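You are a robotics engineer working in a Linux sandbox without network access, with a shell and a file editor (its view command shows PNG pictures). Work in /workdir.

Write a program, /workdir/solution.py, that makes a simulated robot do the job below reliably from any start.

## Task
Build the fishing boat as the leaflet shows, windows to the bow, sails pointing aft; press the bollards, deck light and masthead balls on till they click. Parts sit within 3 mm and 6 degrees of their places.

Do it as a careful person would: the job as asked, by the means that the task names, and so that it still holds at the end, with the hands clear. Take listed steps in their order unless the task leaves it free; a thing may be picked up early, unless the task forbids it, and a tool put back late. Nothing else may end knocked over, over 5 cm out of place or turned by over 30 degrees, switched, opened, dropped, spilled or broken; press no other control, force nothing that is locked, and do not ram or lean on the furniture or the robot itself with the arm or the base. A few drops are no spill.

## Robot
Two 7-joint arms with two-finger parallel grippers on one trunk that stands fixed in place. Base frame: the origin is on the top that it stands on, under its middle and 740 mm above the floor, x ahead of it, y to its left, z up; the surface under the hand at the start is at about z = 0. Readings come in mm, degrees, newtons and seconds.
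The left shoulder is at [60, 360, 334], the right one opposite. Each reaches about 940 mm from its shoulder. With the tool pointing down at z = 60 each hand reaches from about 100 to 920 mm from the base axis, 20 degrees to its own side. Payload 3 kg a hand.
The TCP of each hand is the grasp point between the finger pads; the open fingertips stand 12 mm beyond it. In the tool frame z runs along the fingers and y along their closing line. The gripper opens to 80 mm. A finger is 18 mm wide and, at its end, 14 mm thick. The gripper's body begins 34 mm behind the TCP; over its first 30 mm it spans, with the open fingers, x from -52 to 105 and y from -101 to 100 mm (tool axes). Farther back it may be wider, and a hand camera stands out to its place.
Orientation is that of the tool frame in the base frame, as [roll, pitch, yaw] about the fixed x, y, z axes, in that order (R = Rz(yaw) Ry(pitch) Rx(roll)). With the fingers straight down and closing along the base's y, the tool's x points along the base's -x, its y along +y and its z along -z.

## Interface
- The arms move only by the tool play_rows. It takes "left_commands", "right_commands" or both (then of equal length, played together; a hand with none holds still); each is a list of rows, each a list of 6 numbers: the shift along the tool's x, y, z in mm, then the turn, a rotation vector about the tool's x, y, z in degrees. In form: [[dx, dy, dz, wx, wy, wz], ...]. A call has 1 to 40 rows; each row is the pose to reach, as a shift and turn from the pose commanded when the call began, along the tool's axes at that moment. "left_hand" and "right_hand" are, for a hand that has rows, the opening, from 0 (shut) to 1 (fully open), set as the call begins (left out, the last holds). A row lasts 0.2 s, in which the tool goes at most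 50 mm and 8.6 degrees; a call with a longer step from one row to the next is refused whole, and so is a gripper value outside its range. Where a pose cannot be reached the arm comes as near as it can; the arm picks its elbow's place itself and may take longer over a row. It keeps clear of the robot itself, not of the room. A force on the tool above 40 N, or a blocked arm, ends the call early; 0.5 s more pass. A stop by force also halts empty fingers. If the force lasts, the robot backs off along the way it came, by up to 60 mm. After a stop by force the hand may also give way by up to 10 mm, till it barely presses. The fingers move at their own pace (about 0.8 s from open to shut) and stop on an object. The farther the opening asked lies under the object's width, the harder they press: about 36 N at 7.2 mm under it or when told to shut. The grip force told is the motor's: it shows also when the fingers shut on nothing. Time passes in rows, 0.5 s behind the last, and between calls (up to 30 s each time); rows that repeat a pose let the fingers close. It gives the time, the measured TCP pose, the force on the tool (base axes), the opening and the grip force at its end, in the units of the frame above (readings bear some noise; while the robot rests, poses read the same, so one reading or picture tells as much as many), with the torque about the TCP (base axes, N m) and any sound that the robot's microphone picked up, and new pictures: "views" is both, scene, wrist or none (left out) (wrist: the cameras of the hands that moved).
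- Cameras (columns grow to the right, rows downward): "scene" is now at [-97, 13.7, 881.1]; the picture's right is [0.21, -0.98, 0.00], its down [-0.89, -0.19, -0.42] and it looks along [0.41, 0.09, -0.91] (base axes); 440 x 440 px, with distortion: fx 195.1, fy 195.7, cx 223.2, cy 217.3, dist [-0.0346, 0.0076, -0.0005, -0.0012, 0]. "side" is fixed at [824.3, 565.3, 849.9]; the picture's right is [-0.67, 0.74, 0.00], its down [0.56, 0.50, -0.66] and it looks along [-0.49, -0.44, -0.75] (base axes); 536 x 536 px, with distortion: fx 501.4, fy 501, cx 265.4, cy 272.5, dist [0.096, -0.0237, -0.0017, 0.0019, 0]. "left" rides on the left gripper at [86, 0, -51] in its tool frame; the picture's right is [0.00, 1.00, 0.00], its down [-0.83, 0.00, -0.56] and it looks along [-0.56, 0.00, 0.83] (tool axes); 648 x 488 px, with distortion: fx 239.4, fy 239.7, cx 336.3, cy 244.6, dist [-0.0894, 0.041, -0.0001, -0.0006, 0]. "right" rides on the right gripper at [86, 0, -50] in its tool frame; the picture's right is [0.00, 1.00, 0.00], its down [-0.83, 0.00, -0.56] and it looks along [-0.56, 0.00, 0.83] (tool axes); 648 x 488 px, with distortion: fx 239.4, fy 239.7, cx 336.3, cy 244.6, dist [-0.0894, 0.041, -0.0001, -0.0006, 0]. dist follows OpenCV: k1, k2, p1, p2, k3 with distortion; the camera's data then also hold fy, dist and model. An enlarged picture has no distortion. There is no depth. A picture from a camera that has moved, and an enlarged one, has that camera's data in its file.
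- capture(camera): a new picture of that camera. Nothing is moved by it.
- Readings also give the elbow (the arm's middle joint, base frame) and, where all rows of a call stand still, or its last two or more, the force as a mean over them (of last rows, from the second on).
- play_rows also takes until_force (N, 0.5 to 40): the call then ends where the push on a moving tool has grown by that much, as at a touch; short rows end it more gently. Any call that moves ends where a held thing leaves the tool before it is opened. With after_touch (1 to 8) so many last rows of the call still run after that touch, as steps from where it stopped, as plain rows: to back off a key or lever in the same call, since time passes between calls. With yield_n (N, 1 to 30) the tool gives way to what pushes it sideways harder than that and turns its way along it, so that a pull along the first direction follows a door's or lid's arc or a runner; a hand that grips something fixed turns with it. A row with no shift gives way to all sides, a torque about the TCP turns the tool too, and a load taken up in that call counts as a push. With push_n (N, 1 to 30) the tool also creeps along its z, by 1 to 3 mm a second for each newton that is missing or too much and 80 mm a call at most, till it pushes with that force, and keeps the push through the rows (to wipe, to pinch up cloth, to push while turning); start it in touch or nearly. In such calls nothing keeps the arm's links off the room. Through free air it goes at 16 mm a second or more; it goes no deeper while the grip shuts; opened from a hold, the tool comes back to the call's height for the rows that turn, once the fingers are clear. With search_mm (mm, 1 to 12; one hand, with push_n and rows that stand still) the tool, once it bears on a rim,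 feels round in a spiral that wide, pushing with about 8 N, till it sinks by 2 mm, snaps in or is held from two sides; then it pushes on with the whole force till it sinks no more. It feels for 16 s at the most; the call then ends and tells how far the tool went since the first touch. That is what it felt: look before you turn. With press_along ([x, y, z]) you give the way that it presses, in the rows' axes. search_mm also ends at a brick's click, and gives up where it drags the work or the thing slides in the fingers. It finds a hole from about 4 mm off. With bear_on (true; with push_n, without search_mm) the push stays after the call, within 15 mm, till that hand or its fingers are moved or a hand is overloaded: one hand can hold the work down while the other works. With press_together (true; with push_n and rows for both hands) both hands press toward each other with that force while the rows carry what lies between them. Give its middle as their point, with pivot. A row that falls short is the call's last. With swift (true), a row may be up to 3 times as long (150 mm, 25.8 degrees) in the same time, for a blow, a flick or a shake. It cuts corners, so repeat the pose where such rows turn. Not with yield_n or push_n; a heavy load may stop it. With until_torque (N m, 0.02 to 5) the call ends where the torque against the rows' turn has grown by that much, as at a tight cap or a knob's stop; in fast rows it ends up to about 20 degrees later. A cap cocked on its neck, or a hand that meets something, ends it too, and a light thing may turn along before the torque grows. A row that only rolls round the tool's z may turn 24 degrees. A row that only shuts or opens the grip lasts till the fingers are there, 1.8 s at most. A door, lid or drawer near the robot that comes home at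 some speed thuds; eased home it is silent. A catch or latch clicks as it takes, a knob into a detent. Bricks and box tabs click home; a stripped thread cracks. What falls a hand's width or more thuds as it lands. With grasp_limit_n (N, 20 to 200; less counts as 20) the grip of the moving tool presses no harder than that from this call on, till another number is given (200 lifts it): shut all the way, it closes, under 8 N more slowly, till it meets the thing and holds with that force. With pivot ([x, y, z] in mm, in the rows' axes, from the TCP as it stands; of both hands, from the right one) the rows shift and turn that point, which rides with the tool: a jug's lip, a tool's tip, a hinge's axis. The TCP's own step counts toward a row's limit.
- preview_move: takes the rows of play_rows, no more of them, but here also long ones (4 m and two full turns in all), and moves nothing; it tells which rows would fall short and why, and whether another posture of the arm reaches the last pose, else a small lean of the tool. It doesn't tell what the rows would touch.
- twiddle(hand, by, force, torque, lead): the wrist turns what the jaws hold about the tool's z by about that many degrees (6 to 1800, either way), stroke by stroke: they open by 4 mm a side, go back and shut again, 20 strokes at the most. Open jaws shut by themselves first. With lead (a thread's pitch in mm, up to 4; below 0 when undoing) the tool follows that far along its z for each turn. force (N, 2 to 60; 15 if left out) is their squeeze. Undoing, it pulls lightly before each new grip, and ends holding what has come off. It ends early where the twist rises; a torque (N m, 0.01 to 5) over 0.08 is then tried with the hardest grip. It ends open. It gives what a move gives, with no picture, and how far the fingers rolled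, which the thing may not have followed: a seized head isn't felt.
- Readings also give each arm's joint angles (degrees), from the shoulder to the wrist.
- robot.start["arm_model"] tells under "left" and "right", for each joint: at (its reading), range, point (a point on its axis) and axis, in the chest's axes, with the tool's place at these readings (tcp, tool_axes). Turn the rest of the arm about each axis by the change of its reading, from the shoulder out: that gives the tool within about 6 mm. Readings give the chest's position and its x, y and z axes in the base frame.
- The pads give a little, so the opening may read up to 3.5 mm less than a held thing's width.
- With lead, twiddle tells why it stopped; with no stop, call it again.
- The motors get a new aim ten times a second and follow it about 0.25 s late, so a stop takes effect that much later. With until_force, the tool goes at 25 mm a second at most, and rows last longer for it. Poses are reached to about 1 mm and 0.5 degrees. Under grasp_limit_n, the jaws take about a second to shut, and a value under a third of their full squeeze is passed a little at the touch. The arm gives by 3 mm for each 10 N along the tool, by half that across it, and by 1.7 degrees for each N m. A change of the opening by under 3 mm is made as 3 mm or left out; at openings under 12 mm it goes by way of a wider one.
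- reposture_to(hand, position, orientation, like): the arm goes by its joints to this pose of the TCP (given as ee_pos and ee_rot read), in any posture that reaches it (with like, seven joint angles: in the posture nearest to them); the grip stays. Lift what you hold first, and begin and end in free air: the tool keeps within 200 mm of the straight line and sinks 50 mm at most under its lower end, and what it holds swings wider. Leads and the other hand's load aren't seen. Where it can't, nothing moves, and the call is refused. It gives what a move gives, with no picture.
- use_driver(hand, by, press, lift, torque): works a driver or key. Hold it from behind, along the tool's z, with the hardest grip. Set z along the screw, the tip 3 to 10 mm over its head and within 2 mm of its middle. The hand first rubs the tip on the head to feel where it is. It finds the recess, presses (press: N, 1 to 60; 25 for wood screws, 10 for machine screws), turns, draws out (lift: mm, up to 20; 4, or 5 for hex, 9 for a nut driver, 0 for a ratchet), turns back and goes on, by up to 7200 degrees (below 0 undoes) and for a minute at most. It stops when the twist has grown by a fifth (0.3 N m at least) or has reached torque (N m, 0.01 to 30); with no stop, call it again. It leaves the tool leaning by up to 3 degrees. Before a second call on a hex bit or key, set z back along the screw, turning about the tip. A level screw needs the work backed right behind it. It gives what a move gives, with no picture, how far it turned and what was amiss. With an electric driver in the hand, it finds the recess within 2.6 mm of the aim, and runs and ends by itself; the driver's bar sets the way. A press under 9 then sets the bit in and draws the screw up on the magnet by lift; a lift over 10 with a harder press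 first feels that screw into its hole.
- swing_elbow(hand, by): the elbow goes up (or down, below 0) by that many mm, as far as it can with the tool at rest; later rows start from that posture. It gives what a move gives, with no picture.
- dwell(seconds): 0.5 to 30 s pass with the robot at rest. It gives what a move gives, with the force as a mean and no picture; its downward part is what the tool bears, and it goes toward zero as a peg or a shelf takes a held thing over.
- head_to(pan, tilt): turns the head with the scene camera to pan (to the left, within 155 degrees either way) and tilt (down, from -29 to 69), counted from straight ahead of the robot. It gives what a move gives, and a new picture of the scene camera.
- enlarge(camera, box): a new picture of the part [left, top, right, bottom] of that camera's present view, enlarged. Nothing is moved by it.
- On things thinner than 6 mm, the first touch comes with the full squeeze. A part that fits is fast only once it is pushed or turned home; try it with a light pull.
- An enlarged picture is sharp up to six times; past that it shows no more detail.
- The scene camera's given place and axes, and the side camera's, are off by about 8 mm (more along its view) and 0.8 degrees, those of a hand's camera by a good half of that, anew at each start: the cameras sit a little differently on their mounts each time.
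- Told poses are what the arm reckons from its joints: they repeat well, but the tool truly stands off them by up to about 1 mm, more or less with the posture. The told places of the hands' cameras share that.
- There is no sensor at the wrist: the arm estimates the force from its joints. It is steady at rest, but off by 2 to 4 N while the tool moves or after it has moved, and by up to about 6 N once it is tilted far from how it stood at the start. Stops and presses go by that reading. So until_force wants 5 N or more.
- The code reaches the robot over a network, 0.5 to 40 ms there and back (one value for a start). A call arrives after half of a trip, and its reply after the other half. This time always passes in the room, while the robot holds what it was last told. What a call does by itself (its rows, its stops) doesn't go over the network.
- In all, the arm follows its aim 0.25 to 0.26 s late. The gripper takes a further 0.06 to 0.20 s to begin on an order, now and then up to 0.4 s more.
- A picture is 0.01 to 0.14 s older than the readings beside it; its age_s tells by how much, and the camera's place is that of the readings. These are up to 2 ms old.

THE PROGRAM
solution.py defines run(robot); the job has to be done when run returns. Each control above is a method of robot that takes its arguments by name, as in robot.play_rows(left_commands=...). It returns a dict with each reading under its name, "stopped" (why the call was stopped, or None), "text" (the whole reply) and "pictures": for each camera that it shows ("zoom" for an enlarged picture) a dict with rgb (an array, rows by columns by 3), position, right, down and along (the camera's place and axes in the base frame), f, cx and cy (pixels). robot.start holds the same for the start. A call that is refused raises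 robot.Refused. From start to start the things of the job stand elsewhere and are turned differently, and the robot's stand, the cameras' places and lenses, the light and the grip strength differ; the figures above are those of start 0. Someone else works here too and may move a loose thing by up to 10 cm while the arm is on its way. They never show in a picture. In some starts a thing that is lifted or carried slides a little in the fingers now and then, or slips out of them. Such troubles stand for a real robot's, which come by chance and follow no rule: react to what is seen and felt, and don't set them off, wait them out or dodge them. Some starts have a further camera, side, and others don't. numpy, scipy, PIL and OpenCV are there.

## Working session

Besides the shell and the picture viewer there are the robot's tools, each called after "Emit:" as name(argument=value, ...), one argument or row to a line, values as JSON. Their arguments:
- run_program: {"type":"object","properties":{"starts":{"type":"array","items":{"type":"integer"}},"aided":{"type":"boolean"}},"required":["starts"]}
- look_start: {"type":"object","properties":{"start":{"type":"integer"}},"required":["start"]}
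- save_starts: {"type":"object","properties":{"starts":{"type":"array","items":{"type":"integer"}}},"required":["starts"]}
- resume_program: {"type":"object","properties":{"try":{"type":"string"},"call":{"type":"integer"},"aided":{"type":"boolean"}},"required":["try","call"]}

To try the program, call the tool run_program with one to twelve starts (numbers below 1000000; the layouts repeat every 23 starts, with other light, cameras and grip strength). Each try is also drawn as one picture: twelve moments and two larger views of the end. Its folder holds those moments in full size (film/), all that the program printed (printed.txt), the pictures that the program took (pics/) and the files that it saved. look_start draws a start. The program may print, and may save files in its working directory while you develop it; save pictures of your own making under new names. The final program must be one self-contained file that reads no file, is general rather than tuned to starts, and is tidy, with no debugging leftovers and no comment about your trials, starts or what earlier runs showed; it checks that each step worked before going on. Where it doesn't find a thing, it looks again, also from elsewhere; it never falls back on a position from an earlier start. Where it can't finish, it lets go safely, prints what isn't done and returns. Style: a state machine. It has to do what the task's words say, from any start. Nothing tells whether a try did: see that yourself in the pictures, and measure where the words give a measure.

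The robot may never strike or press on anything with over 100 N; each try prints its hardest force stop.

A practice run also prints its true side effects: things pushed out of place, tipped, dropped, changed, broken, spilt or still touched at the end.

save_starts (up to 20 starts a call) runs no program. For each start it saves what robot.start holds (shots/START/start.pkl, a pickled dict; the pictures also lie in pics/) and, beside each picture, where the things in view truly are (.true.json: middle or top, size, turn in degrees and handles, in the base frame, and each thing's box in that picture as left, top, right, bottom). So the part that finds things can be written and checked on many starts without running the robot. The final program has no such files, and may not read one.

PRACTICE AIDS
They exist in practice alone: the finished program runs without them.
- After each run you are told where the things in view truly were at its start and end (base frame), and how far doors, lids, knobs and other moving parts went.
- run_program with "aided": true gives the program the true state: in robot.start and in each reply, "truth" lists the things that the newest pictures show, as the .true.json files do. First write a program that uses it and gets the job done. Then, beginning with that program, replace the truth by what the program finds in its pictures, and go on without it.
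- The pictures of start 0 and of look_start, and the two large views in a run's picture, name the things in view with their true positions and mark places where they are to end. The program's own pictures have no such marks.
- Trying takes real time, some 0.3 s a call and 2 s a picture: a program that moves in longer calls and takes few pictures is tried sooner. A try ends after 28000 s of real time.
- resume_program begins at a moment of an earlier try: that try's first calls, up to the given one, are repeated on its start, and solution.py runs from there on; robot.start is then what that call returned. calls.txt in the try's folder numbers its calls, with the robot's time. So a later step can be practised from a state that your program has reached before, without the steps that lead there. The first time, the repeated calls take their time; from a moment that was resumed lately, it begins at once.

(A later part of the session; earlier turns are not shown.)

```bash
cd /workdir && python3 - <<'E'
import sys; sys.path.insert(0,'dev')
from ed import *
between('h_hand.py','''    def travel(self, posture):''','''    def creep(self, q):''','''    def travel(self, posture):
        """Goes to a posture along a route that keeps clear of the world, and by another where that one fails."""
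        if self.stands_at(posture):
            return
        for _ in range(6):
            router = Router(self.world, self.arm, posture, self.spheres(), [self.load])
            route, self.astray = router.find(), False
            if route is None:
                break
            if all(self.swing(goal, router) for goal in route):
                return
        raise Blocked(f"no free way for the {self.name} arm")

    def swing(self, goal, router):
        """Goes straight in the joints, by stages; tells whether the robot took them all and the way stayed clear."""
        start = self.world.postures[self.arm]
        line = np.linspace(start, goal, 2 + int(np.abs(goal - start)[:6].max() / 12.5))[1:]
        while len(line):
            stages = list(dict.fromkeys(min(stage, len(line) - 1) for stage in (3, 1, 5)))
            if self.astray and not router.clear(self.world.postures[self.arm], line[stages[0]]):
                return False
            taken = next((stage for stage in stages if self.reposture(line[stage])), None)
            if taken is None and not self.creep(line[0]):
                self.world.refused[self.arm].append(line[0])
                return False
            line = line[(taken or 0) + 1:]
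        return True

''')
sub('h_hand.py','''        self.note(reply)
        if gap(self.pose, pose) > 8:''','''        self.note(reply)
        self.astray = np.abs(q - self.world.postures[self.arm]).max() > 4
        if gap(self.pose, pose) > 8:''')
sub('h_hand.py','''        self.idle_force = np.zeros(3)''','''        self.astray = False             # the robot has picked another posture than the one that the route asked for
        self.idle_force = np.zeros(3)''')
E
sed -n '/def travel/,/def rows/p' src/h_hand.py | head -60; grep -n "swing\|travel" dev/tail.py; cat src/g_plan.py
```

```text
    def travel(self, posture):
        """Goes to a posture along a route that keeps clear of the world, and by another where that one fails."""
        if self.stands_at(posture):
            return
        for _ in range(6):
            router = Router(self.world, self.arm, posture, self.spheres(), [self.load])
            route, self.astray = router.find(), False
            if route is None:
                break
            if all(self.swing(goal, router) for goal in route):
                return
        raise Blocked(f"no free way for the {self.name} arm")

    def swing(self, goal, router):
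        """Goes straight in the joints, by stages; tells whether the robot took them all and the way stayed clear."""
        start = self.world.postures[self.arm]
        line = np.linspace(start, goal, 2 + int(np.abs(goal - start)[:6].max() / 12.5))[1:]
        while len(line):
            stages = list(dict.fromkeys(min(stage, len(line) - 1) for stage in (3, 1, 5)))
            if self.astray and not router.clear(self.world.postures[self.arm], line[stages[0]]):
                return False
            taken = next((stage for stage in stages if self.reposture(line[stage])), None)
            if taken is None and not self.creep(line[0]):
                self.world.refused[self.arm].append(line[0])
                return False
            line = line[(taken or 0) + 1:]
        return True

    def creep(self, q):
        """Follows the tool's path to a posture near by in rows, which may come closer to the robot's own body."""
        start = self.world.postures[self.arm]
        count = 1 + int(np.abs(q - start) @ np.maximum(LEVERS / 30, 0.125))
        rows = [six_of(inverse(self.arm.tool(start)) @ self.arm.tool(stop)).tolist()
                for stop in np.linspace(start, q, min(count, 40) + 1)[1:]]
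        self.play(rows, until_force=15)
        return gap(self.pose, self.arm.tool(q)) < 4

    def reposture(self, q):
        """Goes to a posture near by; tells whether the robot took it."""
        pose, before = self.arm.tool(q), self.world.postures[self.arm]
        orientation = Rotation.from_matrix(pose[:3, :3]).as_euler("xyz", degrees=True)
        try:
            reply = self.robot.reposture_to(hand=self.name, position=pose[:3, 3].tolist(),
                                            orientation=orientation.tolist(), like=q.tolist())
        except self.robot.Refused:
            return False
        self.world.trails[self.arm] = [*self.world.trails[self.arm][-5:], before]
        self.note(reply)
        self.astray = np.abs(q - self.world.postures[self.arm]).max() > 4
        if gap(self.pose, pose) > 8:
            self.world.refused[self.arm].append(q)
            raise Blocked(f"the {self.name} arm stopped on its way: {reply['stopped']}")
        return True

    def rows(self, goal, step):

# ---------------------------------------------------------------- choosing hand, grip and postures

APPROACH = 75.0         # a hand comes straight down on a part from this high, and goes up again
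HOVER = 25.0            # a held part waits this high over its peg
HAND_ROOM = 8.0         # what a hand likes to have round it among things
LEEWAY = 2.5            # how much of its margin it gives up where there is no other way
PICK_PLAY, RELEASE_PLAY = 12.0, 7.0     # how much wider than the part the fingers open
PAD_MIDDLE = frame([0, 0, 4])
TILTS = (0, 15, -15, 28, -28, 40, -40, 50, -50, 62, -62, 75, 90)
DETOUR = 15.0           # the cost of having to take a part a second time
HULL_SLIDE, HULL_TURN = 40.0, 20.0      # how far the hull is moved and turned where it shuts a part in
RIM_OPENING = 68.0      # the fingers' opening round the rim of its hold
# A way to take a part: the tool's pose in the base frame, in the part's axes, and there once the fingers have shut.
PICK = np.dtype([("cost", float), ("tool", float, (4, 4)), ("stance", float, (4, 4)), ("grip", float, (4, 4)),
                 ("width", float), ("opening", float), ("lean", float), ("sound", bool)])


@dataclass
class Reach:
    """A tool pose that an arm can take, with the posture from which it comes straight down to it."""

    arm: Arm
    cost: float
    index: int
    pose: np.ndarray
    posture: np.ndarray


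@dataclass
class Targets:
    """Poses in which a part may be let go, with their costs and the heights of the ways down to them."""

    poses: np.ndarray
    costs: np.ndarray
    heights: np.ndarray
    aside: bool = False     # they are on the table, not on the boat

    def raised(self, by):
        return Targets(raised(self.poses, by), self.costs, self.heights, self.aside)


@dataclass
class Transfer:
    """How to take a part from where it is to a target."""

    part: Thing
    targets: Targets
    cost: float
    hold: np.void           # a PICK
    pick: Reach
    place: Reach
    idle: np.ndarray        # the other arm's posture meanwhile


def likenesses(kind):
    """The turns that leave a part looking the same."""
    return np.array([frame(yaw=yaw) for yaw in np.arange(0, 360, kind.period or 15)])


def aligned(kind, pose, like):
    """The pose, turned about its own z as near to `like` as leaves the part looking the same."""
    turn = inverse(pose) @ like
    yaw = math.degrees(math.atan2(turn[1, 0] - turn[0, 1], turn[0, 0] + turn[1, 1]))
    return pose @ frame(yaw=kind.period * round(yaw / kind.period) if kind.period else yaw)


def slant(poses):
    """How far from straight down the fingers point."""
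    return np.degrees(np.arccos(np.clip(-poses[..., 2, 2], -1, 1)))


def awkwardness(arm, q):
    tight = np.maximum(25 - np.minimum(q - arm.low, arm.high - q), 0)
    return (np.sum(tight ** 2, -1) / 200 + np.maximum(60 - q[..., 3], 0) / 6
            + np.abs(q[..., 2]) / 45 + np.abs(q[..., 4]) / 70 + 3 * (np.abs(q[..., 4]) > 90))


def pad_overlaps(grips, reach, heights):
    """Along how many mm of a side's height the pads bear within `reach` of its middle; the grips are in its axes."""
    overlaps = []
    for inwards in (-3, 0, 3) if reach else (0,):
        along = np.clip(grips[:, 0, 3:] + inwards, -reach, reach)
        points = np.stack(np.broadcast_arrays(along, 0, np.arange(*heights, 0.5)), -1) - grips[:, None, :3, 3]
        x, _, z = np.moveaxis(points @ grips[:, :3, :3], -1, 0)
        overlaps.append(0.5 * np.sum((np.abs(x) < 8) & (z > -4.5) & (z < 10.5), 1))
    return np.max(overlaps, 0)


def level_sides(part):
    """The sides across which the fingers can close level: (the part's like pose, side, the tool's yaw)."""
    found, sides = {}, part.kind.sides + part.kind.edgewise * (part.parent is None)
    for turn, side, flip in itertools.product(likenesses(part.kind), sides, (0, 180)):
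        x, y, z = (part.pose @ turn @ side.axes)[:3, 1]
        yaw = math.degrees(math.atan2(-x, y)) + flip
        if abs(z) < 0.15:
            found.setdefault(round(yaw / 5) % 72, (part.pose @ turn, side, yaw))
    return list(found.values())


def picks(kind, like, side, yaw, options, rough=False):
    """The picks by one side of a part, raised where the hand would meet what the part rests on.

    options: rows of (tilt, height, offset, lean, roll, skew, shift). With a lean, the hand comes down aslant; with the
    last three, the fingers push the part into line as they shut. A rough pick may pinch a round part off its middle.
    """
    axes, width, length, heights, swing = side.axes, side.width, side.length, side.heights, abs(side.swing)
    tilt, height, offset, lean, roll, skew, shift = options.T
    none = np.zeros(len(options))
    aims = nudges(np.c_[carry(like @ axes, np.c_[offset, none, height]), none, none, none + yaw])
    tilted = frame(rotation=FINGERS_DOWN) @ nudges(np.outer(tilt, np.eye(6)[4])) @ inverse(PAD_MIDDLE)
    askew = nudges(np.outer(skew, np.eye(6)[5])) @ nudges(np.c_[none, shift, none, roll, none, none])
    opening = width + PICK_PLAY + 2 * np.abs(shift) + np.hypot(roll, skew) * (0.15 + width / 200) + 0.6 * swing
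    found = np.zeros(len(options), PICK)
    found["width"], found["opening"] = width, np.minimum(opening, 80)
    bottoms = hand_centres(aims @ askew @ tilted, found["opening"])[..., 2] - HAND["radius"] - HAND["room"]
    aims = raised(aims, np.maximum(carry(like, kind.shape.corners)[:, 2].min() + 0.6 - bottoms.min(1), 0))
    found["tool"] = aims @ askew @ tilted
    found["stance"] = inverse(like) @ found["tool"]
    found["grip"] = inverse(like @ frame(yaw=side.swing)) @ aims @ tilted
    higher_pad = raised(aims, (width / 2 + np.abs(shift)) * np.abs(np.radians(roll))) @ tilted
    overlap, pinch = (pad_overlaps(inverse(like @ axes) @ higher_pad, max(length / 2 - 2, reach), heights)
                      for reach in (0, 0.15 * width * rough))
    flaw = np.maximum(side.bite - np.maximum(overlap, pinch), 0) + np.maximum(opening - 84, 0)
    found["sound"], found["lean"] = flaw == 0, lean
    unusual = 0.3 * (axes[1, 1] < 1) if length else 5 * np.sqrt(1 - axes[1, 1])
    spinning = 0 if length else np.maximum(np.abs(skew) - 15, 0)        # a round part may spin out of line instead
    found["cost"] = (np.abs(tilt) / 7 + np.abs(height - np.clip(side.holds[0], *heights)) / 7 + unusual
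                     + np.abs(offset) / (3 + length / 6) + np.maximum(9 - overlap, 0) / 1.5 + 10 * flaw
                     + np.hypot(roll, skew) / 6 + np.abs(shift) / 6 + spinning / 2 + lean + swing / 4)
    return found


def crowding(room, enough=HAND_ROOM):
    """What a lack of room costs."""
    return 0.4 * (enough - room) + 4 * np.maximum(-room, 0)


class Planner:
    """Finds reaches and transfers that keep clear of the world."""

    def __init__(self, world):
        self.world = world

    def rests(self, arm):
        """Postures with the hand drawn up out of the way, the best first."""
        q = np.array([(turn, lean, 0, 105, 0, 75 - lean, -45) for turn in (0, -40, 25, -80, 50)
                      for lean in (-45, -25, -5)], float)
        bulk = arm.bulk[arm.bulk["link"] > 1]
        return q[self.world.room(arm.centres(q, bulk), bulk) > TRAVEL_ROOM - 1]

    def idles(self, arm):
        """A few such postures for the other arm."""
        return self.rests(self.world.other(arm))[::3]

    def parking(self, arm, idle):
        """What it costs to bring the other arm into the posture `idle`."""
        return np.abs(idle - self.world.postures[self.world.other(arm)]).max() / 100

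    def hand_room(self, poses, heights, openings, skip=(), enough=HAND_ROOM, lean=0.0):
        """The least room that a hand has as it comes down to each tool pose; it may end right over something."""
        heights, openings, lean = (np.broadcast_to(value, len(poses)) for value in (heights, openings, lean))
        room = np.full(len(poses), enough)
        for share in np.linspace(0, 1, 1 + math.ceil(heights.max(initial=0) / 13)) ** 1.4:
            alive = np.flatnonzero(room > -LEEWAY)
            centres = hand_centres(raised(poses[alive], share * heights[alive], lean[alive]), openings[alive])
            found = self.world.room(centres, HAND, skip, enough)
            counts = (found < 0) | (share * heights[alive] > 10) | (heights[alive] == 0)
            room[alive] = np.where(counts, np.minimum(room[alive], found), room[alive])
        return room

    def hand_costs(self, poses, heights, openings, skip=(), enough=HAND_ROOM):
        """For each tool pose, what the hand's lack of room costs; infinite if it can't come down to it."""
        room = self.hand_room(poses, heights, openings, skip, enough)
        return np.where(room >= 0, crowding(room, enough), np.inf)

    def reach(self, arm, poses, costs, heights, skip=(), idle=None, near=None, limit=np.inf, lean=0.0):
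        """The cheapest of the tool poses to which the arm can come straight down from those heights."""
        heights, lean = (np.broadcast_to(value, len(poses)) for value in (heights, lean))
        usable = np.flatnonzero(costs < limit)
        index, q = arm.postures(poses[usable])
        index = usable[index]
        near = self.world.postures[arm] if near is None else near
        cost = costs[index] + awkwardness(arm, q) + np.abs(q - near).max(1) / 120
        order = np.flatnonzero((cost < limit) & (arm.slack(q) > 5))
        order = order[np.argsort(cost[order])]
        order = np.r_[order[:24], order[24::1 + len(order) // 600]]
        for some in np.split(order, range(24, len(order), 150)) if len(order) else ():
            at, room = q[some], self.world.arm_room(arm, q[some], arm.bulk, skip, idle)
            for share in np.linspace(0, 1, 1 + math.ceil(heights.max() / 30))[1:]:
                some, at, room = some[room > -LEEWAY], at[room > -LEEWAY], room[room > -LEEWAY]
                if len(some):
                    ahead = arm.follow(at, raised(poses, share * heights, lean)[index[some]])
                    smooth = (np.abs(ahead - at).max(1) < 16) & (arm.slack(ahead) > 4)
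                    at = np.where(smooth[:, None], ahead, at)
                    room = np.minimum(room, np.where(smooth, self.world.arm_room(arm, at, arm.bulk, skip, idle), -99))
            total = np.where((room > -LEEWAY) & self.world.untried(arm, at, 20),
                             cost[some] + 0.4 * crowding(room, TRAVEL_ROOM), np.inf)
            if np.isfinite(total).any():
                best = total.argmin()
                return Reach(arm, total[best], index[some[best]], poses[index[some[best]]], at[best])
        return None

    def viewpoint(self, arm, point, distance, slants=(10, 25, 40), skip=(), side=None, idle=None):
        """A reach from which the hand's camera has the point in free view; `side` is the way to look from."""
        sight = CAMERA_MOUNT[:3, 3] + distance * CAMERA_MOUNT[:3, :3] @ unit([0, -0.1, 1])
        options = grid(np.array(slants, float), np.arange(0.0, 360, 20))
        poses = np.array([tool_pose(point, yaw, 28 - aslant) @ frame(-sight) for aslant, yaw in options])
        eyes = (poses @ CAMERA_MOUNT)[:, :3, 3]
        costs = np.abs(options[:, 0] - slants[0]) / 15 + 2.5 * self.hand_costs(poses, 0, 80, enough=TRAVEL_ROOM)
        if side is not None:
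            costs += 4 * (1 - unit((eyes - point)[:, :2]) @ unit(side))
        screens = self.world.screens(skip)
        costs += [10 * screened(eye, np.array([point], float), screens, 6)[0] for eye in eyes]
        return self.reach(arm, poses, costs, 0, idle=idle)

    def prod(self, arm, part, idle):
        """A reach that puts the shut fingertips on top of a part."""
        top = carry(part.pose, part.shape.high * UP) + 3 * UP
        options = grid([0.0, 10.0, -10.0], np.arange(0.0, 360, 15))
        poses = np.array([tool_pose(top, yaw, tilt) @ frame([0, 0, -FINGERTIP]) for tilt, yaw in options])
        costs = np.abs(options[:, 0]) / 4 + self.hand_costs(poses, APPROACH, 0, [part])
        return self.reach(arm, poses, costs, APPROACH, [part], idle)

    def rim_grip(self, arm, idle):
        """A reach that puts the fingers round the rim of the hull's hold."""
        options = grid(span(24, 8), [0.0, 180.0])
        poses = self.world.hull.pose @ [tool_pose([HOLD + x, 0, DECK + FINGERTIP + 2], yaw) for x, yaw in options]
        costs = np.abs(options[:, 0] + 16) / 16 + self.hand_costs(poses, APPROACH, RIM_OPENING)
        return self.reach(arm, poses, costs, APPROACH, idle=idle)

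    def seats(self, step):
        """The targets on the boat for a step. A sail may first go on its mast turned, to be taken anew from there."""
        turns = likenesses(step.kind)
        detours = np.zeros(len(turns))
        if step.kind.swivels and self.world.parts[step].parent is not self.world.hull:
            turns, detours = [frame(yaw=yaw) for yaw in (0, 50, -50, 100, -100, 150, -150)], [0, *[DETOUR] * 6]
        early = np.repeat(np.array(step.early, float), len(turns))
        poses = np.tile(self.world.hull.pose @ frame(step.seat) @ turns, (len(step.early), 1, 1))
        return Targets(raised(poses, early), early / 12 + np.tile(detours, len(step.early)),
                       np.maximum(step.slide + HOVER - early, 50))

    def free_spots(self, part, bare):
        """The targets on the table, out of the bare points, that leave the most room to take the part again."""
        world = self.world
        bare = bare[world.on_table(bare, 90) & (bare[:, 0] > 120)]
        away = np.linalg.norm(bare[:, :2] - part.pose[:2, 3], axis=1)
        low = world.clearance(bare + 10 * UP, part.shape.radius + 50, [part]) - part.shape.radius
        worth = low + 0.5 * world.clearance(bare + 100 * UP, 150, [part]) - away / 30
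        for arm in world.arms:
            worth -= np.maximum(np.abs(np.linalg.norm((bare - arm.shoulder)[:, :2], axis=1) - 500) - 200, 0) / 8
        worth[(low < 12) | (away < 30)] = -np.inf
        rests = [rest @ turn for rest, _ in part.kind.rests if lean_of(rest) < 112
                 for turn in (np.eye(4), frame(yaw=180))[:1 + (lean_of(rest) > 45 and part.kind.period < 360)]]
        poses, costs, most = [], [], worth.max(initial=-np.inf)
        while np.isfinite(worth).any() and len(costs) < 5 * 12 * len(rests):
            spot = bare[worth.argmax()]
            for rest, yaw in itertools.product(rests, range(0, 360, 30)):
                poses.append(frame(spot, yaw) @ rest)
                costs.append((most - worth.max()) / 5 + lean_of(rest) / 8)
            worth[np.linalg.norm(bare - spot, axis=1) < 110] = -np.inf
        return Targets(np.reshape(poses, (-1, 4, 4)), np.array(costs), np.full(len(costs), APPROACH), aside=True)

    def placing(self, arm, part, hold, targets, idle=None, near=None, limit=np.inf):
        """The best reach that puts the held part on one of the targets."""
        poses = targets.poses @ hold["grip"]
        costs = np.where((slant(poses) > 95) | (np.abs(poses[:, 2, 1]) > 0.3), np.inf, targets.costs)
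        some = costs < limit
        costs[some] += self.hand_costs(poses[some], targets.heights[some], hold["width"] + RELEASE_PLAY, [part])
        some = costs < limit
        costs[some] += np.where(self.hand_room(poses[some], 0, hold["width"], [part]) < -0.5, np.inf, 0)
        return self.reach(arm, poses, costs, targets.heights, [part], idle, near, limit)

    def lift(self, part):
        """How far a part has to be lifted to come free."""
        fitted = [step for step, own in self.world.parts.items() if own is part and part.parent is self.world.hull]
        return max([APPROACH, *(step.slide + HOVER for step in fitted)])

    def square_picks(self, part):
        """The picks that hold a part squarely, in groups of one grip."""
        found = np.concatenate([
            picks(part.kind, like, side, yaw, grid(TILTS, side.holds, span(0.3 * side.length - 4, 8), *[[0]] * 4))
            for like, side, yaw in level_sides(part)] or [np.zeros(0, PICK)])
        found = found[found["sound"]]
        found["cost"] += self.hand_costs(found["tool"], self.lift(part), found["opening"])
        found = found[np.isfinite(found["cost"])]
        grips = np.unique(found["grip"].round(1) + 0.0, axis=0, return_inverse=True)[1].ravel()
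        return [found[grips == k] for k in np.unique(grips)]

    def rough_picks(self, part):
        """Picks that are good enough to set a part aside, in groups; they are bred from random ones."""
        random, found = np.random.default_rng(0), [np.zeros(0, PICK)]
        sides = level_sides(part)
        for like, side, yaw in sides:
            length, (low, high) = side.length, side.heights
            bounds = np.array([(-36, low - 5, -length / 2 - 9, 0, -16, -42, -28),
                               (66, high + 8, length / 2 + 9, 1.4, 16, 42, 28)])
            parents = max(12, 200 // len(sides))
            options = random.uniform(*bounds, (30 * parents, 7))
            options[:, 3] *= random.random(len(options))
            options[:, 4:] *= random.random((len(options), 3)) < 0.5
            for scatter in 0.08 * 0.85 ** np.arange(12):
                tried = picks(part.kind, like, side, yaw, options, rough=True)
                room = self.hand_room(tried["tool"], APPROACH, tried["opening"], lean=tried["lean"])
                tried["cost"] += crowding(room)
                found.append(tried[tried["sound"] & (room > -LEEWAY)])
                options = np.repeat(options[np.argsort(tried["cost"])[:parents]], 10, 0)
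                change = random.normal(0, scatter, options.shape) * (random.random(options.shape) < 0.5)
                options = np.clip(options + change * np.ptp(bounds, axis=0), *bounds)
        found = np.concatenate(found)
        found = found[np.argsort(found["cost"])]
        found = found[np.sort(np.unique(np.round(7 * found["tool"][:, :3, :3]) + 0.0, axis=0, return_index=True)[1])]
        return [found[k:k + 30] for k in range(0, len(found), 30)]

    def transfer(self, part, targets, groups=None):
        """The cheapest way to bring the part to one of the targets, or None."""
        best = None
        groups = sorted(self.square_picks(part) if groups is None else groups, key=lambda group: group["cost"].min())
        rests = {arm: self.idles(arm) for arm in self.world.arms}
        for choice, group, arm in itertools.product(range(4), groups, self.world.arms):
            if choice >= len(rests[arm]) or (choice and best and best.cost < 16):
                continue
            idle = rests[arm][choice]
            base = 2 * choice + self.parking(arm, idle)
            spare = (best.cost if best else np.inf) - base
            if spare < group["cost"].min() + 2:
                continue
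            pick = self.reach(arm, group["tool"], group["cost"], self.lift(part), [part], idle, limit=spare - 1,
                              lean=group["lean"])
            if pick:
                hold = group[pick.index].copy()
                place = self.placing(arm, part, hold, targets, idle, pick.posture, spare - pick.cost)
                if place and pick.cost + place.cost < spare:
                    best = Transfer(part, targets, base + pick.cost + place.cost, hold, pick, place, idle)
        return best

    def fitting(self, step):
        """The cheapest transfer that puts a step's part on the boat, in its place or fit to be set straight."""
        part, targets, hull = self.world.parts[step], self.seats(step), self.world.hull
        while True:
            transfer = self.transfer(part, targets)
            if transfer is None or targets.costs[transfer.place.index] < DETOUR:
                return transfer
            turned = targets.poses[transfer.place.index]
            with self.world.supposing({part: (turned, hull)}):
                if self.fitting(step):
                    return transfer
            targets.costs[targets.poses[:, :3, 0] @ turned[:3, 0] > 0.99] = np.inf

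    def ahead(self, todo, step):
        """The world as it will be when that step's turn has come."""
        hull = self.world.hull
        return self.world.supposing({self.world.parts[earlier]: (hull.pose @ frame(earlier.seat), hull)
                                     for earlier in todo[:todo.index(step)]})

    def staging(self, todo, step, bare):
        """A transfer that sets a step's part down where it can be taken to its seat when its turn comes."""
        part = self.world.parts[step]
        groups, targets = self.rough_picks(part), self.free_spots(part, bare)
        for _ in range(8):
            transfer = self.transfer(part, targets, groups)
            if transfer is None:
                return None
            rest = targets.poses[transfer.place.index]
            with self.ahead(todo, step), self.world.supposing({part: (rest, None)}):
                if self.fitting(step):
                    return transfer
            near = np.linalg.norm(targets.poses[:, :3, 3] - rest[:3, 3], axis=1) < 60
            alike = np.abs(targets.poses[:, :3, :3] - rest[:3, :3])[..., 2 * (not part.kind.period)].max(1) < 0.7
            targets.costs[near] += np.where(alike[near], np.inf, 2)
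        return None

    def cost_aside(self, part, bare):
        transfer = self.transfer(part, self.free_spots(part, bare), self.rough_picks(part))
        return transfer.cost if transfer else np.inf

    def boxed_in(self, todo, step, bare):
        """Whether a step's part will be out of the hands' reach, or much harder to take, when its turn comes."""
        part = self.world.parts[step]
        with self.ahead(todo, step):
            if self.fitting(step):
                return False
            later = self.cost_aside(part, bare)
        return later == np.inf or self.cost_aside(part, bare) < later - 3

    def alone(self, part):
        """The world without the other parts."""
        return self.world.supposing({other: (frame(-1000 * UP), None)
                                     for other in self.world.parts.values() if other is not part})

    def stuck(self, todo, step, bare):
        """Whether a step can't be done even by setting its part aside while no other part is in the way."""
        with self.ahead(todo, step):
            if self.fitting(step):
                return False
        with self.alone(self.world.parts[step]):
            return not self.staging(todo, step, bare)

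    def better_berth(self, todo, part, bare):
        """A pose near by for the hull in which it leaves most room round a part, and no step is stuck; or None."""
        world, hull, skin = self.world, self.world.hull, HULL.shape.surface(8)
        found = []
        for shift, turn in itertools.product(circle(HULL_SLIDE, 0, count=12), (0, HULL_TURN, -HULL_TURN)):
            way = [shifted(hull.pose, share * shift) @ frame(yaw=share * turn) for share in (0.5, 1)]
            if all(world.clearance(carry(pose, skin), 10, world.riders(hull)).min() > 8 for pose in way):
                with self.alone(part), world.supposing({hull: (way[-1], None)}):
                    found.append((self.cost_aside(part, bare) + abs(turn) / 20, way[-1]))
        for cost, pose in sorted(found, key=lambda option: option[0])[:6]:
            with world.supposing({hull: (pose, None)}):
                if cost < np.inf and not any(self.stuck(todo, step, bare) for step in todo):
                    return pose
        return None
```

```bash
cd /workdir && bash dev/seg.sh 35_73 183 235 "==|transfer|BLOCKED|EXC|identify|staging" | cut -c1-200 | head -50; cat dev/p2.py
```

```text
[183] BLOCKED a part slipped in the right hand
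[183] == recover teal fish load t=252 m287
[185] == search teal fish load t=254 m287
[190] identify: [ 258.9 -423.4 12. ] r28
[190] == search teal fish load t=259 m287
[190] == plan teal fish load t=259 m287
[190] transfer: NONE
[190] transfer: ASIDE teal fish load right cost 24.2 (pick 12.5 place 11.7) w44/68 grip [-8.4 0 20.2][0, -5, 0, -9, 0, -7] tilt 126 slant 37/36 q [ 0 -6. 3. 169. -34. 51. -36.
[190] transfer: NONE
[190] transfer: ASIDE teal fish load right cost 25.1 (pick 10.7 place 14.4) w44/62 grip [-4.1 0 19.1][0, -2, 0, -9, 0, 0] tilt 90 slant 9/0 q [ 20. 14. -47. 154. -158. -27. 68
[190] transfer: NONE
[190] transfer: ASIDE teal fish load right cost 25.6 (pick 10.7 place 14.9) w44/62 grip [-4.1 0 19.1][0, -2, 0, -9, 0, 0] tilt 90 slant 9/0 q [ 20. 14. -47. 154. -158. -27. 68
[190] transfer: NONE
[190] transfer: ASIDE teal fish load right cost 25.9 (pick 10.7 place 15.2) w44/62 grip [-4.1 0 19.1][0, -2, 0, -9, 0, 0] tilt 90 slant 9/0 q [ 20. 14. -47. 154. -158. -27. 68
[190] transfer: NONE
[190] transfer: ASIDE teal fish load right cost 26.2 (pick 12.5 place 13.8) w44/68 grip [-8.4 0 20.2][0, -5, 0, -9, 0, -7] tilt 126 slant 37/36 q [ 0 -6. 3. 169. -34. 51. -36.
[190] transfer: NONE
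[190] transfer: NONE
[190] transfer: ASIDE deck light left cost 45.2 (pick 29.3 place 15.2) w16/80 grip [-7.5 0 -6.8][-2, 26, 1, 3, 0, 5] tilt 117 slant 27/27 q [ 38. 82. 67. 62. -44. 65. -76.] ->
[190] transfer: left cost 5.3 (pick 2.1 place 2.5) w16/28 grip [-5.6 0 13. ] tilt 90 slant 0/90 q [ 64. 30. -1. 116. 1. 34. 3.] -> [ 36. 31. 5. 118. 30. 116. 17.] z 141 idle 0
[190] == approach teal fish load t=259 m287
[198] == search teal fish load t=301 m287
[198] == plan teal fish load t=301 m287
[198] transfer: NONE
[198] transfer: ASIDE teal fish load left cost 25.4 (pick 9.7 place 15.7) w44/60 grip [-3.7 0 15.5][0, 2, 0, 1, 0, 2] tilt 113 slant 23/23 q [ 43. 68. 45. 71. -34. 40. -35.] -
[198] transfer: NONE
[198] transfer: ASIDE teal fish load left cost 25.4 (pick 9.7 place 15.7) w44/60 grip [-3.7 0 15.5][0, 2, 0, 1, 0, 2] tilt 113 slant 23/23 q [ 43. 68. 45. 71. -34. 40. -35.] -
[198] transfer: NONE
[198] transfer: ASIDE teal fish load left cost 25.5 (pick 9.7 place 15.8) w44/60 grip [-3.7 0 15.5][0, 2, 0, 1, 0, 2] tilt 113 slant 23/23 q [ 43. 68. 45. 71. -34. 40. -35.] -
[198] transfer: NONE
[198] transfer: ASIDE teal fish load left cost 26.2 (pick 9.7 place 16.5) w44/60 grip [-3.7 0 15.5][0, 2, 0, 1, 0, 2] tilt 113 slant 23/23 q [ 43. 68. 45. 71. -34. 40. -35.] -
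[198] transfer: NONE
[198] transfer: ASIDE teal fish load right cost 26.9 (pick 10.8 place 14.8) w44/62 grip [-4.6 0 18.7][0, 2, 0, 10, 0, 1] tilt 90 slant 10/0 q [ 20. 15. -48. 154. -157. -28. -1
[198] transfer: NONE
[198] transfer: NONE
[198] transfer: ASIDE deck light left cost 42.6 (pick 27.5 place 15.1) w16/80 grip [-7.4 0 21.7][1, 28, 0, -1, 0, -2] tilt 64 slant 26/26 q [ 37. 81. 66. 65. -45. 63. -71.] ->
[198] transfer: left cost 4.6 (pick 1.1 place 3.5) w16/28 grip [-5.6 0 13. ] tilt 90 slant 0/90 q [ 64. 31. -1. 115. 1. 35. -177.] -> [ 36. 31. 5. 118. 30. 116. 17.] z 141 idl
[198] == approach teal fish load t=301 m287
[202] == take teal fish load t=333 m287
[208] BLOCKED the grip missed the part
[208] == recover teal fish load t=341 m287
[209] == search teal fish load t=342 m287
[209] == plan teal fish load t=342 m287
[209] transfer: NONE
[209] transfer: ASIDE teal fish load left cost 25.3 (pick 9.6 place 15.7) w44/60 grip [-3.7 0 15.5][0, 2, 0, 1, 0, 2] tilt 113 slant 23/23 q [ 43. 68. 45. 71. -34. 40. -35.] -
[209] transfer: NONE
[209] transfer: ASIDE teal fish load left cost 25.3 (pick 9.6 place 15.7) w44/60 grip [-3.7 0 15.5][0, 2, 0, 1, 0, 2] tilt 113 slant 23/23 q [ 43. 68. 45. 71. -34. 40. -35.] -
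[209] transfer: NONE
[209] transfer: ASIDE teal fish load left cost 25.4 (pick 9.6 place 15.8) w44/60 grip [-3.7 0 15.5][0, 2, 0, 1, 0, 2] tilt 113 slant 23/23 q [ 43. 68. 45. 71. -34. 40. -35.] -
[209] transfer: NONE
import sys; A=sys.argv[1:]; sys.argv=['x']; exec(open('/workdir/dev/replay.py').read().split("if __name__")[0])
import io
LOG=io.StringIO()
class R: n=0; t=0; f=None
REC=R
def load(n):
    d=json.loads(open(rundir(n)+'/snaps.jsonl').readline())
    b=Builder(Fake(n)); restore(b.world,d); W=b.world
    if int(n.split('_')[0])<13: W.table[:,1]=W.table[:,1]
    for h in b.hands.values(): W.postures[h.arm]=np.array(d['hands'][h.name]['q']); W.openings[h.arm]=80
    b.scout.bare[:]=True
    return b
def routes(b,T):
    W=b.world; part=T.part
    h=b.hands[T.pick.arm]; o=W.other(h.arm)
    r0=find_route(W,o,T.idle,b.hands[o].spheres()); W.postures[o]=T.idle
    W.openings[h.arm]=T.hold['opening']
    r1=find_route(W,h.arm,T.pick.posture,h.spheres())
    W.postures[h.arm]=T.pick.posture; h.load=part; h.grip=T.hold['grip']; part.parent=None; h.stand(shifted(T.pick.pose,APPROACH*UP)); W.openings[h.arm]=T.hold['width']
    r2=find_route(W,h.arm,T.place.posture,h.spheres(),[part]); h.load=None
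    W.postures[h.arm]=T.place.posture
    return ' '.join('NOROUTE' if x is None else str(len(x)) for x in (r0,r1,r2))
def offline(n,only=None):
    b=load(n); W=b.world; tries=0; t00=time.time()
    if only: b.cramped={}
    else:
        for _ in range(2):
            st=b.survey(); _print(n,'cramped',[s.name for s in STEPS if W.parts[s] in b.cramped],'%.0fs'%(time.time()-t00),flush=True)
            if st is State.PLAN: break
            rs=[b.planner.rim_grip(a,b.planner.idles(a)[0]) for a in W.arms]; _print(n,'SLIDE',pp(W.hull.pose),pp(b.berth),[r and round(r.cost,1) for r in rs]); W.hull.put(b.berth)
    while b.todo:
        t0=time.time(); T=None
        if not only or only in b.step.name:
            T=b.next_transfer()
            dt=time.time()-t0; t0=time.time()
            msg=routes(b,T)+' %.1fs'%(time.time()-t0) if T else ''
            if VERB or not T or T.targets.aside or 'NOR' in msg or T.cost>19 or dt>25: _print(n,b.step.name[:14].ljust(14),tr(T) if VERB else tr(T).split(' q ')[0],'%.1fs'%dt,msg,flush=True)
        if T and T.targets.aside and tries<6: T.part.put(T.targets.poses[T.place.index]); b.cramped.pop(T.part,None); tries+=1; continue
        s=b.step
        if T is None and (not only or only in s.name) and s not in b.put_off: b.put_off.add(s); continue
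        tries=0; W.parts[s].put(W.hull.pose@frame(s.seat),W.hull); b.todo.remove(s); b.put_off=set()
    _print(n,'total %.0fs'%(time.time()-t00),flush=True)
VERB=0
if __name__=='__main__':
    only=None
    for a in A:
        if a=='v': VERB=1
        elif a[0].isalpha(): only=a
        else: offline(a,only)
```

```bash
cd /workdir && python3 - <<'E'
import sys; sys.path.insert(0,'dev')
from ed import *
between('g_plan.py','''    def staging(self, todo, step, bare):''','''    def cost_aside(''','''    def staging(self, todo, step, bare, twice=True):
        """A transfer that sets a step's part down where it can be taken to its seat, or else be set down once more."""
        part, stopovers = self.world.parts[step], []
        groups, targets = self.rough_picks(part), self.free_spots(part, bare)
        for _ in range(8):
            transfer = self.transfer(part, targets, groups)
            if transfer is None:
                break
            rest = targets.poses[transfer.place.index]
            with self.ahead(todo, step), self.world.supposing({part: (rest, None)}):
                if self.fitting(step):
                    return transfer
            stopovers.append((transfer, rest))
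            near = np.linalg.norm(targets.poses[:, :3, 3] - rest[:3, 3], axis=1) < 60
            alike = np.abs(targets.poses[:, :3, :3] - rest[:3, :3])[..., 2 * (not part.kind.period)].max(1) < 0.7
            targets.costs[near] += np.where(alike[near], np.inf, 2)
        for transfer, rest in stopovers[:3 * twice]:
            with self.world.supposing({part: (rest, None)}):
                if self.staging(todo, step, bare, twice=False):
                    return transfer
        return None

''')
sub('j_builder.py','''        part = parts[self.step]
        transfer = planner.fitting(self.step)
        for step in sorted(self.todo, key=lambda step: gap(parts[step].pose, part.pose)):
            if not transfer and parts[step].parent is None and gap(parts[step].pose, part.pose) < 150:
                transfer = planner.staging(self.todo, step, bare)
        return transfer
''','''        part = parts[self.step]
        neighbours = [step for step in self.todo if parts[step].parent is None and parts[step] is not part
                      and gap(parts[step].pose, part.pose) < 150]
        clearings = filter(None, (planner.staging(self.todo, step, bare, twice=False) for step in neighbours))
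        return (planner.fitting(self.step) or (part.parent is None and planner.staging(self.todo, self.step, bare))
                or min(clearings, key=lambda way: way.cost + gap(way.part.pose, part.pose) / 4, default=None))
''')
E
python3 build.py dev/tail.py dev/opt.py; cat > dev/p3.py <<'E'
# p3.py RUN call : plan from the world as at a look, following stagings
exec(open('/workdir/dev/ev.py').read())
run,c=A[0],int(A[1]); b=Builder(Fake(run)); W=b.world
d=[d for d in map(json.loads,open(rundir(run)+'/snaps.jsonl')) if d['call']>=c][0]; restore(W,d)
for h in b.hands.values(): W.postures[h.arm]=np.array(d['hands'][h.name]['q']); W.openings[h.arm]=80
b.todo=[s for s in STEPS if s.name not in d['done']]; b.scout.bare[:]=True; b.cramped={}
for _ in range(4):
    t0=time.time(); T=b.next_transfer(); _print(b.step.name,tr(T).split(' q ')[0],T and pp(T.targets.poses[T.place.index]),'%.0fs'%(time.time()-t0))
    if not T or not T.targets.aside: break
    T.part.put(T.targets.poses[T.place.index])
E
python3 dev/p3.py 35_73 190
```

```text
Still running in the background as job /tmp/bash_jobs.1000/ef257d310c7c (pid 6104).
```

```bash
cat /tmp/bash_jobs.1000/ef257d310c7c/stdout /tmp/bash_jobs.1000/ef257d310c7c/stderr; top -bn1 | head -10 | tail -4; kill -- -$(cat /tmp/bash_jobs.1000/ef257d310c7c/pid)
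```

```text
  PID USER      PR  NI    VIRT    RES    SHR S  %CPU  %MEM     TIME+ COMMAND
 6109 agent     20   0  625160 158908  56320 R  99.1   3.9   9:50.10 python3.13
    1 root      10 -10   66676  14112   9960 S   0.0   0.3   1:39.49 process_a+
    2 root      20   0       0      0      0 S   0.0   0.0   0:00.00 kthreadd
```

```bash
cd /workdir && cat > dev/p4.py <<'E'
exec(open('/workdir/dev/p3.py').read().split('for _ in range(4)')[0])
_T=Planner.transfer
def TT(s,part,targets,groups=None):
    t0=time.time(); T=_T(s,part,targets,groups); _print('  T',groups and len(groups),tr(T).split(' q ')[0][:110],T and pp(T.targets.poses[T.place.index]),'%.1fs'%(time.time()-t0),flush=True); return T
Planner.transfer=TT
t0=time.time(); T=b.next_transfer(); _print(time.time()-t0)
E
timeout 400 python3 dev/p4.py 35_73 190
```

```text
  T None NONE None 4.8s
  T 60 ASIDE teal fish load right cost 24.2 (pick 12.5 place 11.7) w44/68 grip [-8.4 -0.  20.2][0, -5, 0, -9, 0, -7]  (352.00 -440.00 15.90 | yaw 180.0 lean 90.0) 8.4s
  T None NONE None 5.3s
  T 60 ASIDE teal fish load right cost 25.1 (pick 10.7 place 14.4) w44/62 grip [-4.1 -0.  19.1][0, -2, 0, -9, 0, 0] t (424.00 120.39 15.90 | yaw -60.0 lean 90.0) 8.7s
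  T None NONE None 11.6s
  T 60 ASIDE teal fish load right cost 25.6 (pick 10.7 place 14.9) w44/62 grip [-4.1 -0.  19.1][0, -2, 0, -9, 0, 0] t (456.00 -459.61 15.90 | yaw -120.0 lean 90.0) 8.4s
  T None NONE None 5.7s
  T 60 ASIDE teal fish load right cost 25.9 (pick 10.7 place 15.2) w44/62 grip [-4.1 -0.  19.1][0, -2, 0, -9, 0, 0] t (454.00 -59.61 15.90 | yaw -60.0 lean 90.0) 8.3s
  T None NONE None 9.7s
  T 60 ASIDE teal fish load right cost 26.2 (pick 12.5 place 13.8) w44/68 grip [-8.4 -0.  20.2][0, -5, 0, -9, 0, -7]  (330.39 -174.00 15.90 | yaw -150.0 lean 90.0) 8.7s
  T None NONE None 9.5s
  T 60 NONE None 10.7s
  T 60 ASIDE teal fish load right cost 18.4 (pick 5.7 place 12.7) w44/57 grip [-3.1  0.  17.5][0, 0, 0, 1, 0, -2] til (440.39 -476.00 15.90 | yaw 150.0 lean 90.0) 3.1s
  T None NONE None 5.5s
  T 60 ASIDE teal fish load right cost 19.2 (pick 6.9 place 12.3) w44/56 grip [-15.4   0.   19.8][0, 0, 0, 0, 0, 0] t (330.39 -456.00 15.90 | yaw 150.0 lean 90.0) 3.5s
  T None NONE None 4.8s
  T 60 ASIDE teal fish load right cost 19.4 (pick 5.7 place 13.7) w44/57 grip [-3.1  0.  17.5][0, 0, 0, 1, 0, -2] til (436.00 120.39 15.90 | yaw -120.0 lean 90.0) 3.5s
  T None NONE None 9.8s
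  T 60 ASIDE teal fish load right cost 20.0 (pick 5.7 place 14.3) w44/57 grip [-3.1  0.  17.5][0, 0, 0, 1, 0, -2] til (470.39 -64.00 15.90 | yaw -150.0 lean 90.0) 3.6s
  T None NONE None 7.2s
  T 60 ASIDE teal fish load right cost 20.4 (pick 5.7 place 14.7) w44/57 grip [-3.1  0.  17.5][0, 0, 0, 1, 0, -2] til (330.39 -174.00 15.90 | yaw -150.0 lean 90.0) 3.8s
  T None NONE None 9.4s
  T 60 ASIDE teal fish load left cost 37.1 (pick 17.4 place 19.0) w24/36 grip [-3.3 -7.5 12. ][0, 0, 0, 0, 0, 0] tilt (442.00 110.00 21.80 | yaw 90.0 lean 90.0) 7.7s
  T None NONE None 13.9s
  T 60 ASIDE teal fish load left cost 38.0 (pick 17.4 place 20.0) w24/36 grip [-3.3 -7.5 12. ][0, 0, 0, 0, 0, 0] tilt (314.00 -169.61 21.80 | yaw -150.0 lean 90.0) 7.9s
  T None NONE None 16.9s
  T 60 ASIDE teal fish load left cost 38.0 (pick 17.4 place 20.0) w24/36 grip [-3.3 -7.5 12. ][0, 0, 0, 0, 0, 0] tilt (470.39 -76.00 21.80 | yaw 60.0 lean 90.0) 7.9s
  T None NONE None 10.9s
  T 65 ASIDE teal fish load right cost 13.4 (pick 2.0 place 11.4) w44/56 grip [-4.   0.  18.8][0, 0, 0, 0, 0, 0] tilt (434.00 100.39 15.90 | yaw -60.0 lean 90.0) 1.5s
  T None NONE None 9.3s
  T 65 ASIDE teal fish load right cost 15.8 (pick 2.0 place 13.8) w44/56 grip [-4.   0.  18.8][0, 0, 0, 0, 0, 0] tilt (454.00 -59.61 15.90 | yaw -60.0 lean 90.0) 2.0s
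  T None NONE None 9.8s
  T 65 ASIDE teal fish load left cost 16.5 (pick 2.1 place 13.7) w44/56 grip [-4.   0.  19.2][0, 0, 0, 0, 0, 0] tilt  (604.00 310.39 15.90 | yaw -60.0 lean 90.0) 5.1s
  T None NONE None 5.9s
  T 65 ASIDE teal fish load left cost 17.9 (pick 2.1 place 15.2) w44/56 grip [-4.   0.  19.2][0, 0, 0, 0, 0, 0] tilt  (320.00 -168.00 15.90 | yaw -90.0 lean 90.0) 6.1s
  T None NONE None 9.6s
  T 65 ASIDE teal fish load right cost 23.0 (pick 3.0 place 20.0) w44/57 grip [-4.7 -0.  20.1][0, 0, 0, 1, 0, 0] tilt (329.61 -446.00 15.90 | yaw 30.0 lean 90.0) 8.7s
  T None NONE None 5.8s
  T 65 NONE None 13.0s
  T 74 ASIDE teal fish load right cost 14.9 (pick 2.0 place 12.9) w44/56 grip [-4.   0.  18.8][0, 0, 0, 0, 0, 0] tilt (486.00 -469.61 15.90 | yaw -120.0 lean 90.0) 1.2s
  T None NONE None 5.9s
  T 74 ASIDE teal fish load right cost 15.6 (pick 2.0 place 13.6) w44/56 grip [-4.   0.  18.8][0, 0, 0, 0, 0, 0] tilt (424.00 120.39 15.90 | yaw -60.0 lean 90.0) 1.3s
  T None NONE None 11.2s
  T 74 ASIDE teal fish load right cost 16.8 (pick 2.0 place 14.7) w44/56 grip [-4.   0.  18.8][0, 0, 0, 0, 0, 0] tilt (472.00 -70.00 15.90 | yaw 180.0 lean 90.0) 3.4s
  T None NONE None 9.3s
  T 74 ASIDE teal fish load right cost 17.7 (pick 2.0 place 15.6) w44/56 grip [-4.   0.  18.8][0, 0, 0, 0, 0, 0] tilt (308.00 -180.00 15.90 | yaw 0.0 lean 90.0) 4.0s
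  T None NONE None 10.9s
  T 74 ASIDE teal fish load right cost 18.2 (pick 3.1 place 15.1) w44/57 grip [-4.8  0.  19.1][0, 1, 0, 0, 0, 0] tilt (362.00 -450.00 15.90 | yaw 180.0 lean 90.0) 4.5s
  T None NONE None 5.8s
  T 74 NONE None 8.1s
  T 35 ASIDE deckhouse left cost 5.6 (pick 3.9 place 1.1) w54/67 grip [ 0.4  0.  25.4][0, 0, 0, 1, 0, 0] tilt 4 slant (300.00 -280.00 0.00 | yaw 60.0 lean 0.0) 0.4s
  T None right cost 9.8 (pick 7.7 place 2.1) w54/66 grip [25.9 -0.  28.5] tilt 28 slant 28/28 (238.05 82.59 61.68 | yaw 76.5 lean 0.0) 3.6s
  T 1 ASIDE deck light left cost 45.2 (pick 29.3 place 15.2) w16/80 grip [-7.5  0.  -6.6][-2, 27, 1, 3, 0, 5] tilt 1 (335.05 -188.75 7.90 | yaw 120.0 lean 90.0) 0.2s
  T None left cost 5.3 (pick 2.1 place 2.5) w16/28 grip [-5.7 -0.  13. ] tilt 90 slant 0/90 (232.55 59.71 127.67 | yaw 166.5 lean 0.0) 0.4s
396.95625925064087
```

```bash
cd /workdir && python3 - <<'E'
import sys; sys.path.insert(0,'dev')
from ed import *
sub('g_plan.py','''    aside: bool = False     # they are on the table, not on the boat

    def raised(self, by):
        return Targets(raised(self.poses, by), self.costs, self.heights, self.aside)
''','''    rests: np.ndarray = None    # for those on the table: the poses that the part settles into

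    @property
    def aside(self):
        return self.rests is not None

    def raised(self, by):
        return Targets(raised(self.poses, by), self.costs, self.heights, self.rests)
''')
sub('g_plan.py','''def slant(poses):''','''def tippings(shape, rest):
    """Poses on an edge of its foot, from which a part falls back into that rest."""
    corners, poses = carry(rest, shape.corners), []
    for way in circle(1, 0, count=4):
        edge = (corners[corners[:, 2] < 1] @ way).max()
        lean = min(0.7 * math.degrees(math.atan2(edge, carry(rest, shape.middle)[2])), 40)
        pose = frame(edge * way, rotation=spin(lean * np.cross(UP, way))) @ frame(-edge * way) @ rest
        poses.append(shifted(pose, -carry(pose, shape.corners)[:, 2].min() * UP))
    return poses


def slant(poses):''')
between('g_plan.py','''        poses, costs, most = [], [], worth.max(initial=-np.inf)''','''    def placing(''','''        ways = [(rest, rest, lean_of(rest) / 8) for rest in rests]
        ways += [(pose, rest, lean_of(rest) / 8 + 3) for rest in rests if lean_of(rest) < lean_of(part.pose) - 45
                 for pose in tippings(part.shape, rest)]
        found, most = [], worth.max(initial=-np.inf)
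        while np.isfinite(worth).any() and len(found) < 5 * 12 * len(ways):
            spot = bare[worth.argmax()]
            found += [(frame(spot, yaw) @ pose, frame(spot, yaw) @ rest, cost + (most - worth.max()) / 5)
                      for pose, rest, cost in ways for yaw in range(0, 360, 30)]
            worth[np.linalg.norm(bare - spot, axis=1) < 110] = -np.inf
        poses, rests = (np.reshape([way[k] for way in found], (-1, 4, 4)) for k in (0, 1))
        return Targets(poses, np.array([way[2] for way in found]), np.full(len(found), APPROACH), rests)

''')
sub('g_plan.py','''            rest = targets.poses[transfer.place.index]
''','''            rest = targets.rests[transfer.place.index]
''')
sub('g_plan.py','''            near = np.linalg.norm(targets.poses[:, :3, 3] - rest[:3, 3], axis=1) < 60
            alike = np.abs(targets.poses[:, :3, :3]''','''            near = np.linalg.norm(targets.rests[:, :3, 3] - rest[:3, 3], axis=1) < 60
            alike = np.abs(targets.rests[:, :3, :3]''')
sub('j_builder.py','''        hand, part, transfer, rest = self.hand, self.part, self.transfer, self.target
        hand.dive()
        hand.glide(shifted(rest, 7 * UP) @ hand.grip, 5, until_force=8)
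        hand.glide(shifted(rest, -1 * UP) @ hand.grip, 1.5, until_force=6)
        if gap(part.pose, rest) > 6:
            raise Trouble("something lies where the part was to be set down")
        hand.let_go(transfer.hold["width"] + RELEASE_PLAY, rest)
        if lean_of(rest) > 45:
''','''        hand, part, transfer = self.hand, self.part, self.transfer
        hand.dive()
        hand.glide(shifted(self.target, 7 * UP) @ hand.grip, 5, until_force=8)
        hand.glide(shifted(self.target, -1 * UP) @ hand.grip, 1.5, until_force=6)
        if gap(part.pose, self.target) > 6:
            raise Trouble("something lies where the part was to be set down")
        hand.let_go(transfer.hold["width"] + RELEASE_PLAY, transfer.targets.rests[transfer.place.index])
        if lean_of(part.pose) > 45:
''')
E
python3 build.py dev/tail.py dev/opt.py; timeout 400 python3 dev/p4.py 35_73 190 | cut -c1-200
```

```text
  T None NONE None 4.3s
  T 60 ASIDE teal fish load right cost 15.9 (pick 11.3 place 4.6) w44/62 grip [-5.2 -0.  19.5][0, -2, 0, -9, 0, 4] ti (336.79 -440.00 9.58 | yaw 180.0 lean 37.1) 1.4s
  T None right cost 11.7 (pick 5.4 place 6.2) w44/56 grip [-1.   0.  25.9] tilt 15 slant 15/15 (219.60 5.67 61.65 | yaw 76.5 lean 0.0) 3.2s
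14.52319860458374
```

```bash
cd /workdir && cat > dev/p5.py <<'E'
# p5.py RUN names : every tumbled rest of a part at a free spot: can it be brought to its seat?
import sys; B=sys.argv[1:]; exec(open('/workdir/dev/p2.py').read().split("VERB=0")[0])
for name in B[1:]:
    s=next(s for s in STEPS if s.name==name)
    for way,(rest,_) in zip(s.kind.ways,s.kind.rests):
        if way==STANDS: continue
        b=load(B[0]); W=b.world; b.cramped={}
        for e in STEPS[:STEPS.index(s)]: W.parts[e].put(W.hull.pose@frame(e.seat),W.hull); b.todo.remove(e)
        p=W.parts[s]; spot=b.planner.free_spots(p,b.scout.cells).rests[0][:3,3]*[1,1,0]
        p.put(frame(spot,37)@rest); out=[]; t0=time.time()
        for _ in range(4):
            T=b.planner.fitting(s) or b.planner.staging(b.todo,s,b.scout.cells)
            out.append('NONE' if not T else '%.0f'%T.cost+(' ->lean %.0f/%.0f'%(lean_of(T.targets.poses[T.place.index]),lean_of(T.targets.rests[T.place.index])) if T.targets.aside else ' fit'))
            if not T or not T.targets.aside: break
            p.put(T.targets.rests[T.place.index])
        _print(name,way,out,'%.0fs'%(time.time()-t0),flush=True)
E
(timeout 560 python3 dev/p5.py 35_9 "teal fish load" "winch drum" "port bollard" "wheelhouse" "smokestack" > /tmp/o1.txt 2>&1 &) ; timeout 560 python3 dev/p5.py 35_9 "red side lamp" "fore masthead ball" "mast collar" "deck light" "deckhouse" "cabin roof"; cat /tmp/o1.txt
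```

```text
red side lamp (0, 90, 0) ['2 fit'] 0s
red side lamp (180, 0, 0) ['24 ->lean 114/90', '2 fit'] 37s
fore masthead ball (0, 90, 0) ['2 fit'] 0s
fore masthead ball (180, 0, 0) ['25 ->lean 101/90', '2 fit'] 24s
mast collar (0, 90, 0) ['6 fit'] 0s
deck light (0, 90, 0) ['3 fit'] 0s
deckhouse (0, 90, 0) ['16 fit'] 12s
deckhouse (180, 0, 0) ['21 ->lean 90/90', '24 fit'] 81s
deckhouse (-90, 0, 0) ['NONE'] 199s
cabin roof (180, 0, 0) ['NONE'] 32s
teal fish load (0, 90, 0) ['7 ->lean 37/0', '6 fit'] 23s
teal fish load (180, 0, 0) ['26 ->lean 116/90', '7 ->lean 37/0', '6 fit'] 313s
teal fish load (-90, 0, 0) ['10 ->lean 40/0', '6 fit'] 31s
winch drum (0, 90, 0) ['8 fit'] 0s
port bollard (0, 90, 0) ['9 fit'] 1s
```

```bash
cd /workdir && cat dev/opt.py; grep -n "OPT" dev/tail.py | cut -c1-260; cat /tmp/o1.txt | tail -3; python3 dev/lint.py
```

```text
OPT['stop']=None
ATTEMPTS=30
5:OPT=dict(stop=None)
120:                if OPT['stop'] and OPT['stop'](name,step): return State.DONE
153:    if OPT.get('drops'):
154:        rng=np.random.default_rng(int(abs(robot.start['pictures']['scene']['rgb'].sum()))%100000+OPT.get('seed',0))
155:        for group in OPT['drops']:
156:            DROPS[str(rng.choice(group))]=['lift',rng.uniform(35,75)] if rng.random()<OPT.get('lift',0.5) else ['carry',int(rng.integers(1,3))]
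159:        if OPT.get('resume'):
160:            d=OPT['resume']; by=restore(b.world,d); REC.n=d['call']
teal fish load (-90, 0, 0) ['10 ->lean 40/0', '6 fit'] 31s
winch drum (0, 90, 0) ['8 fit'] 0s
port bollard (0, 90, 0) ['9 fit'] 1s
unused top []
```

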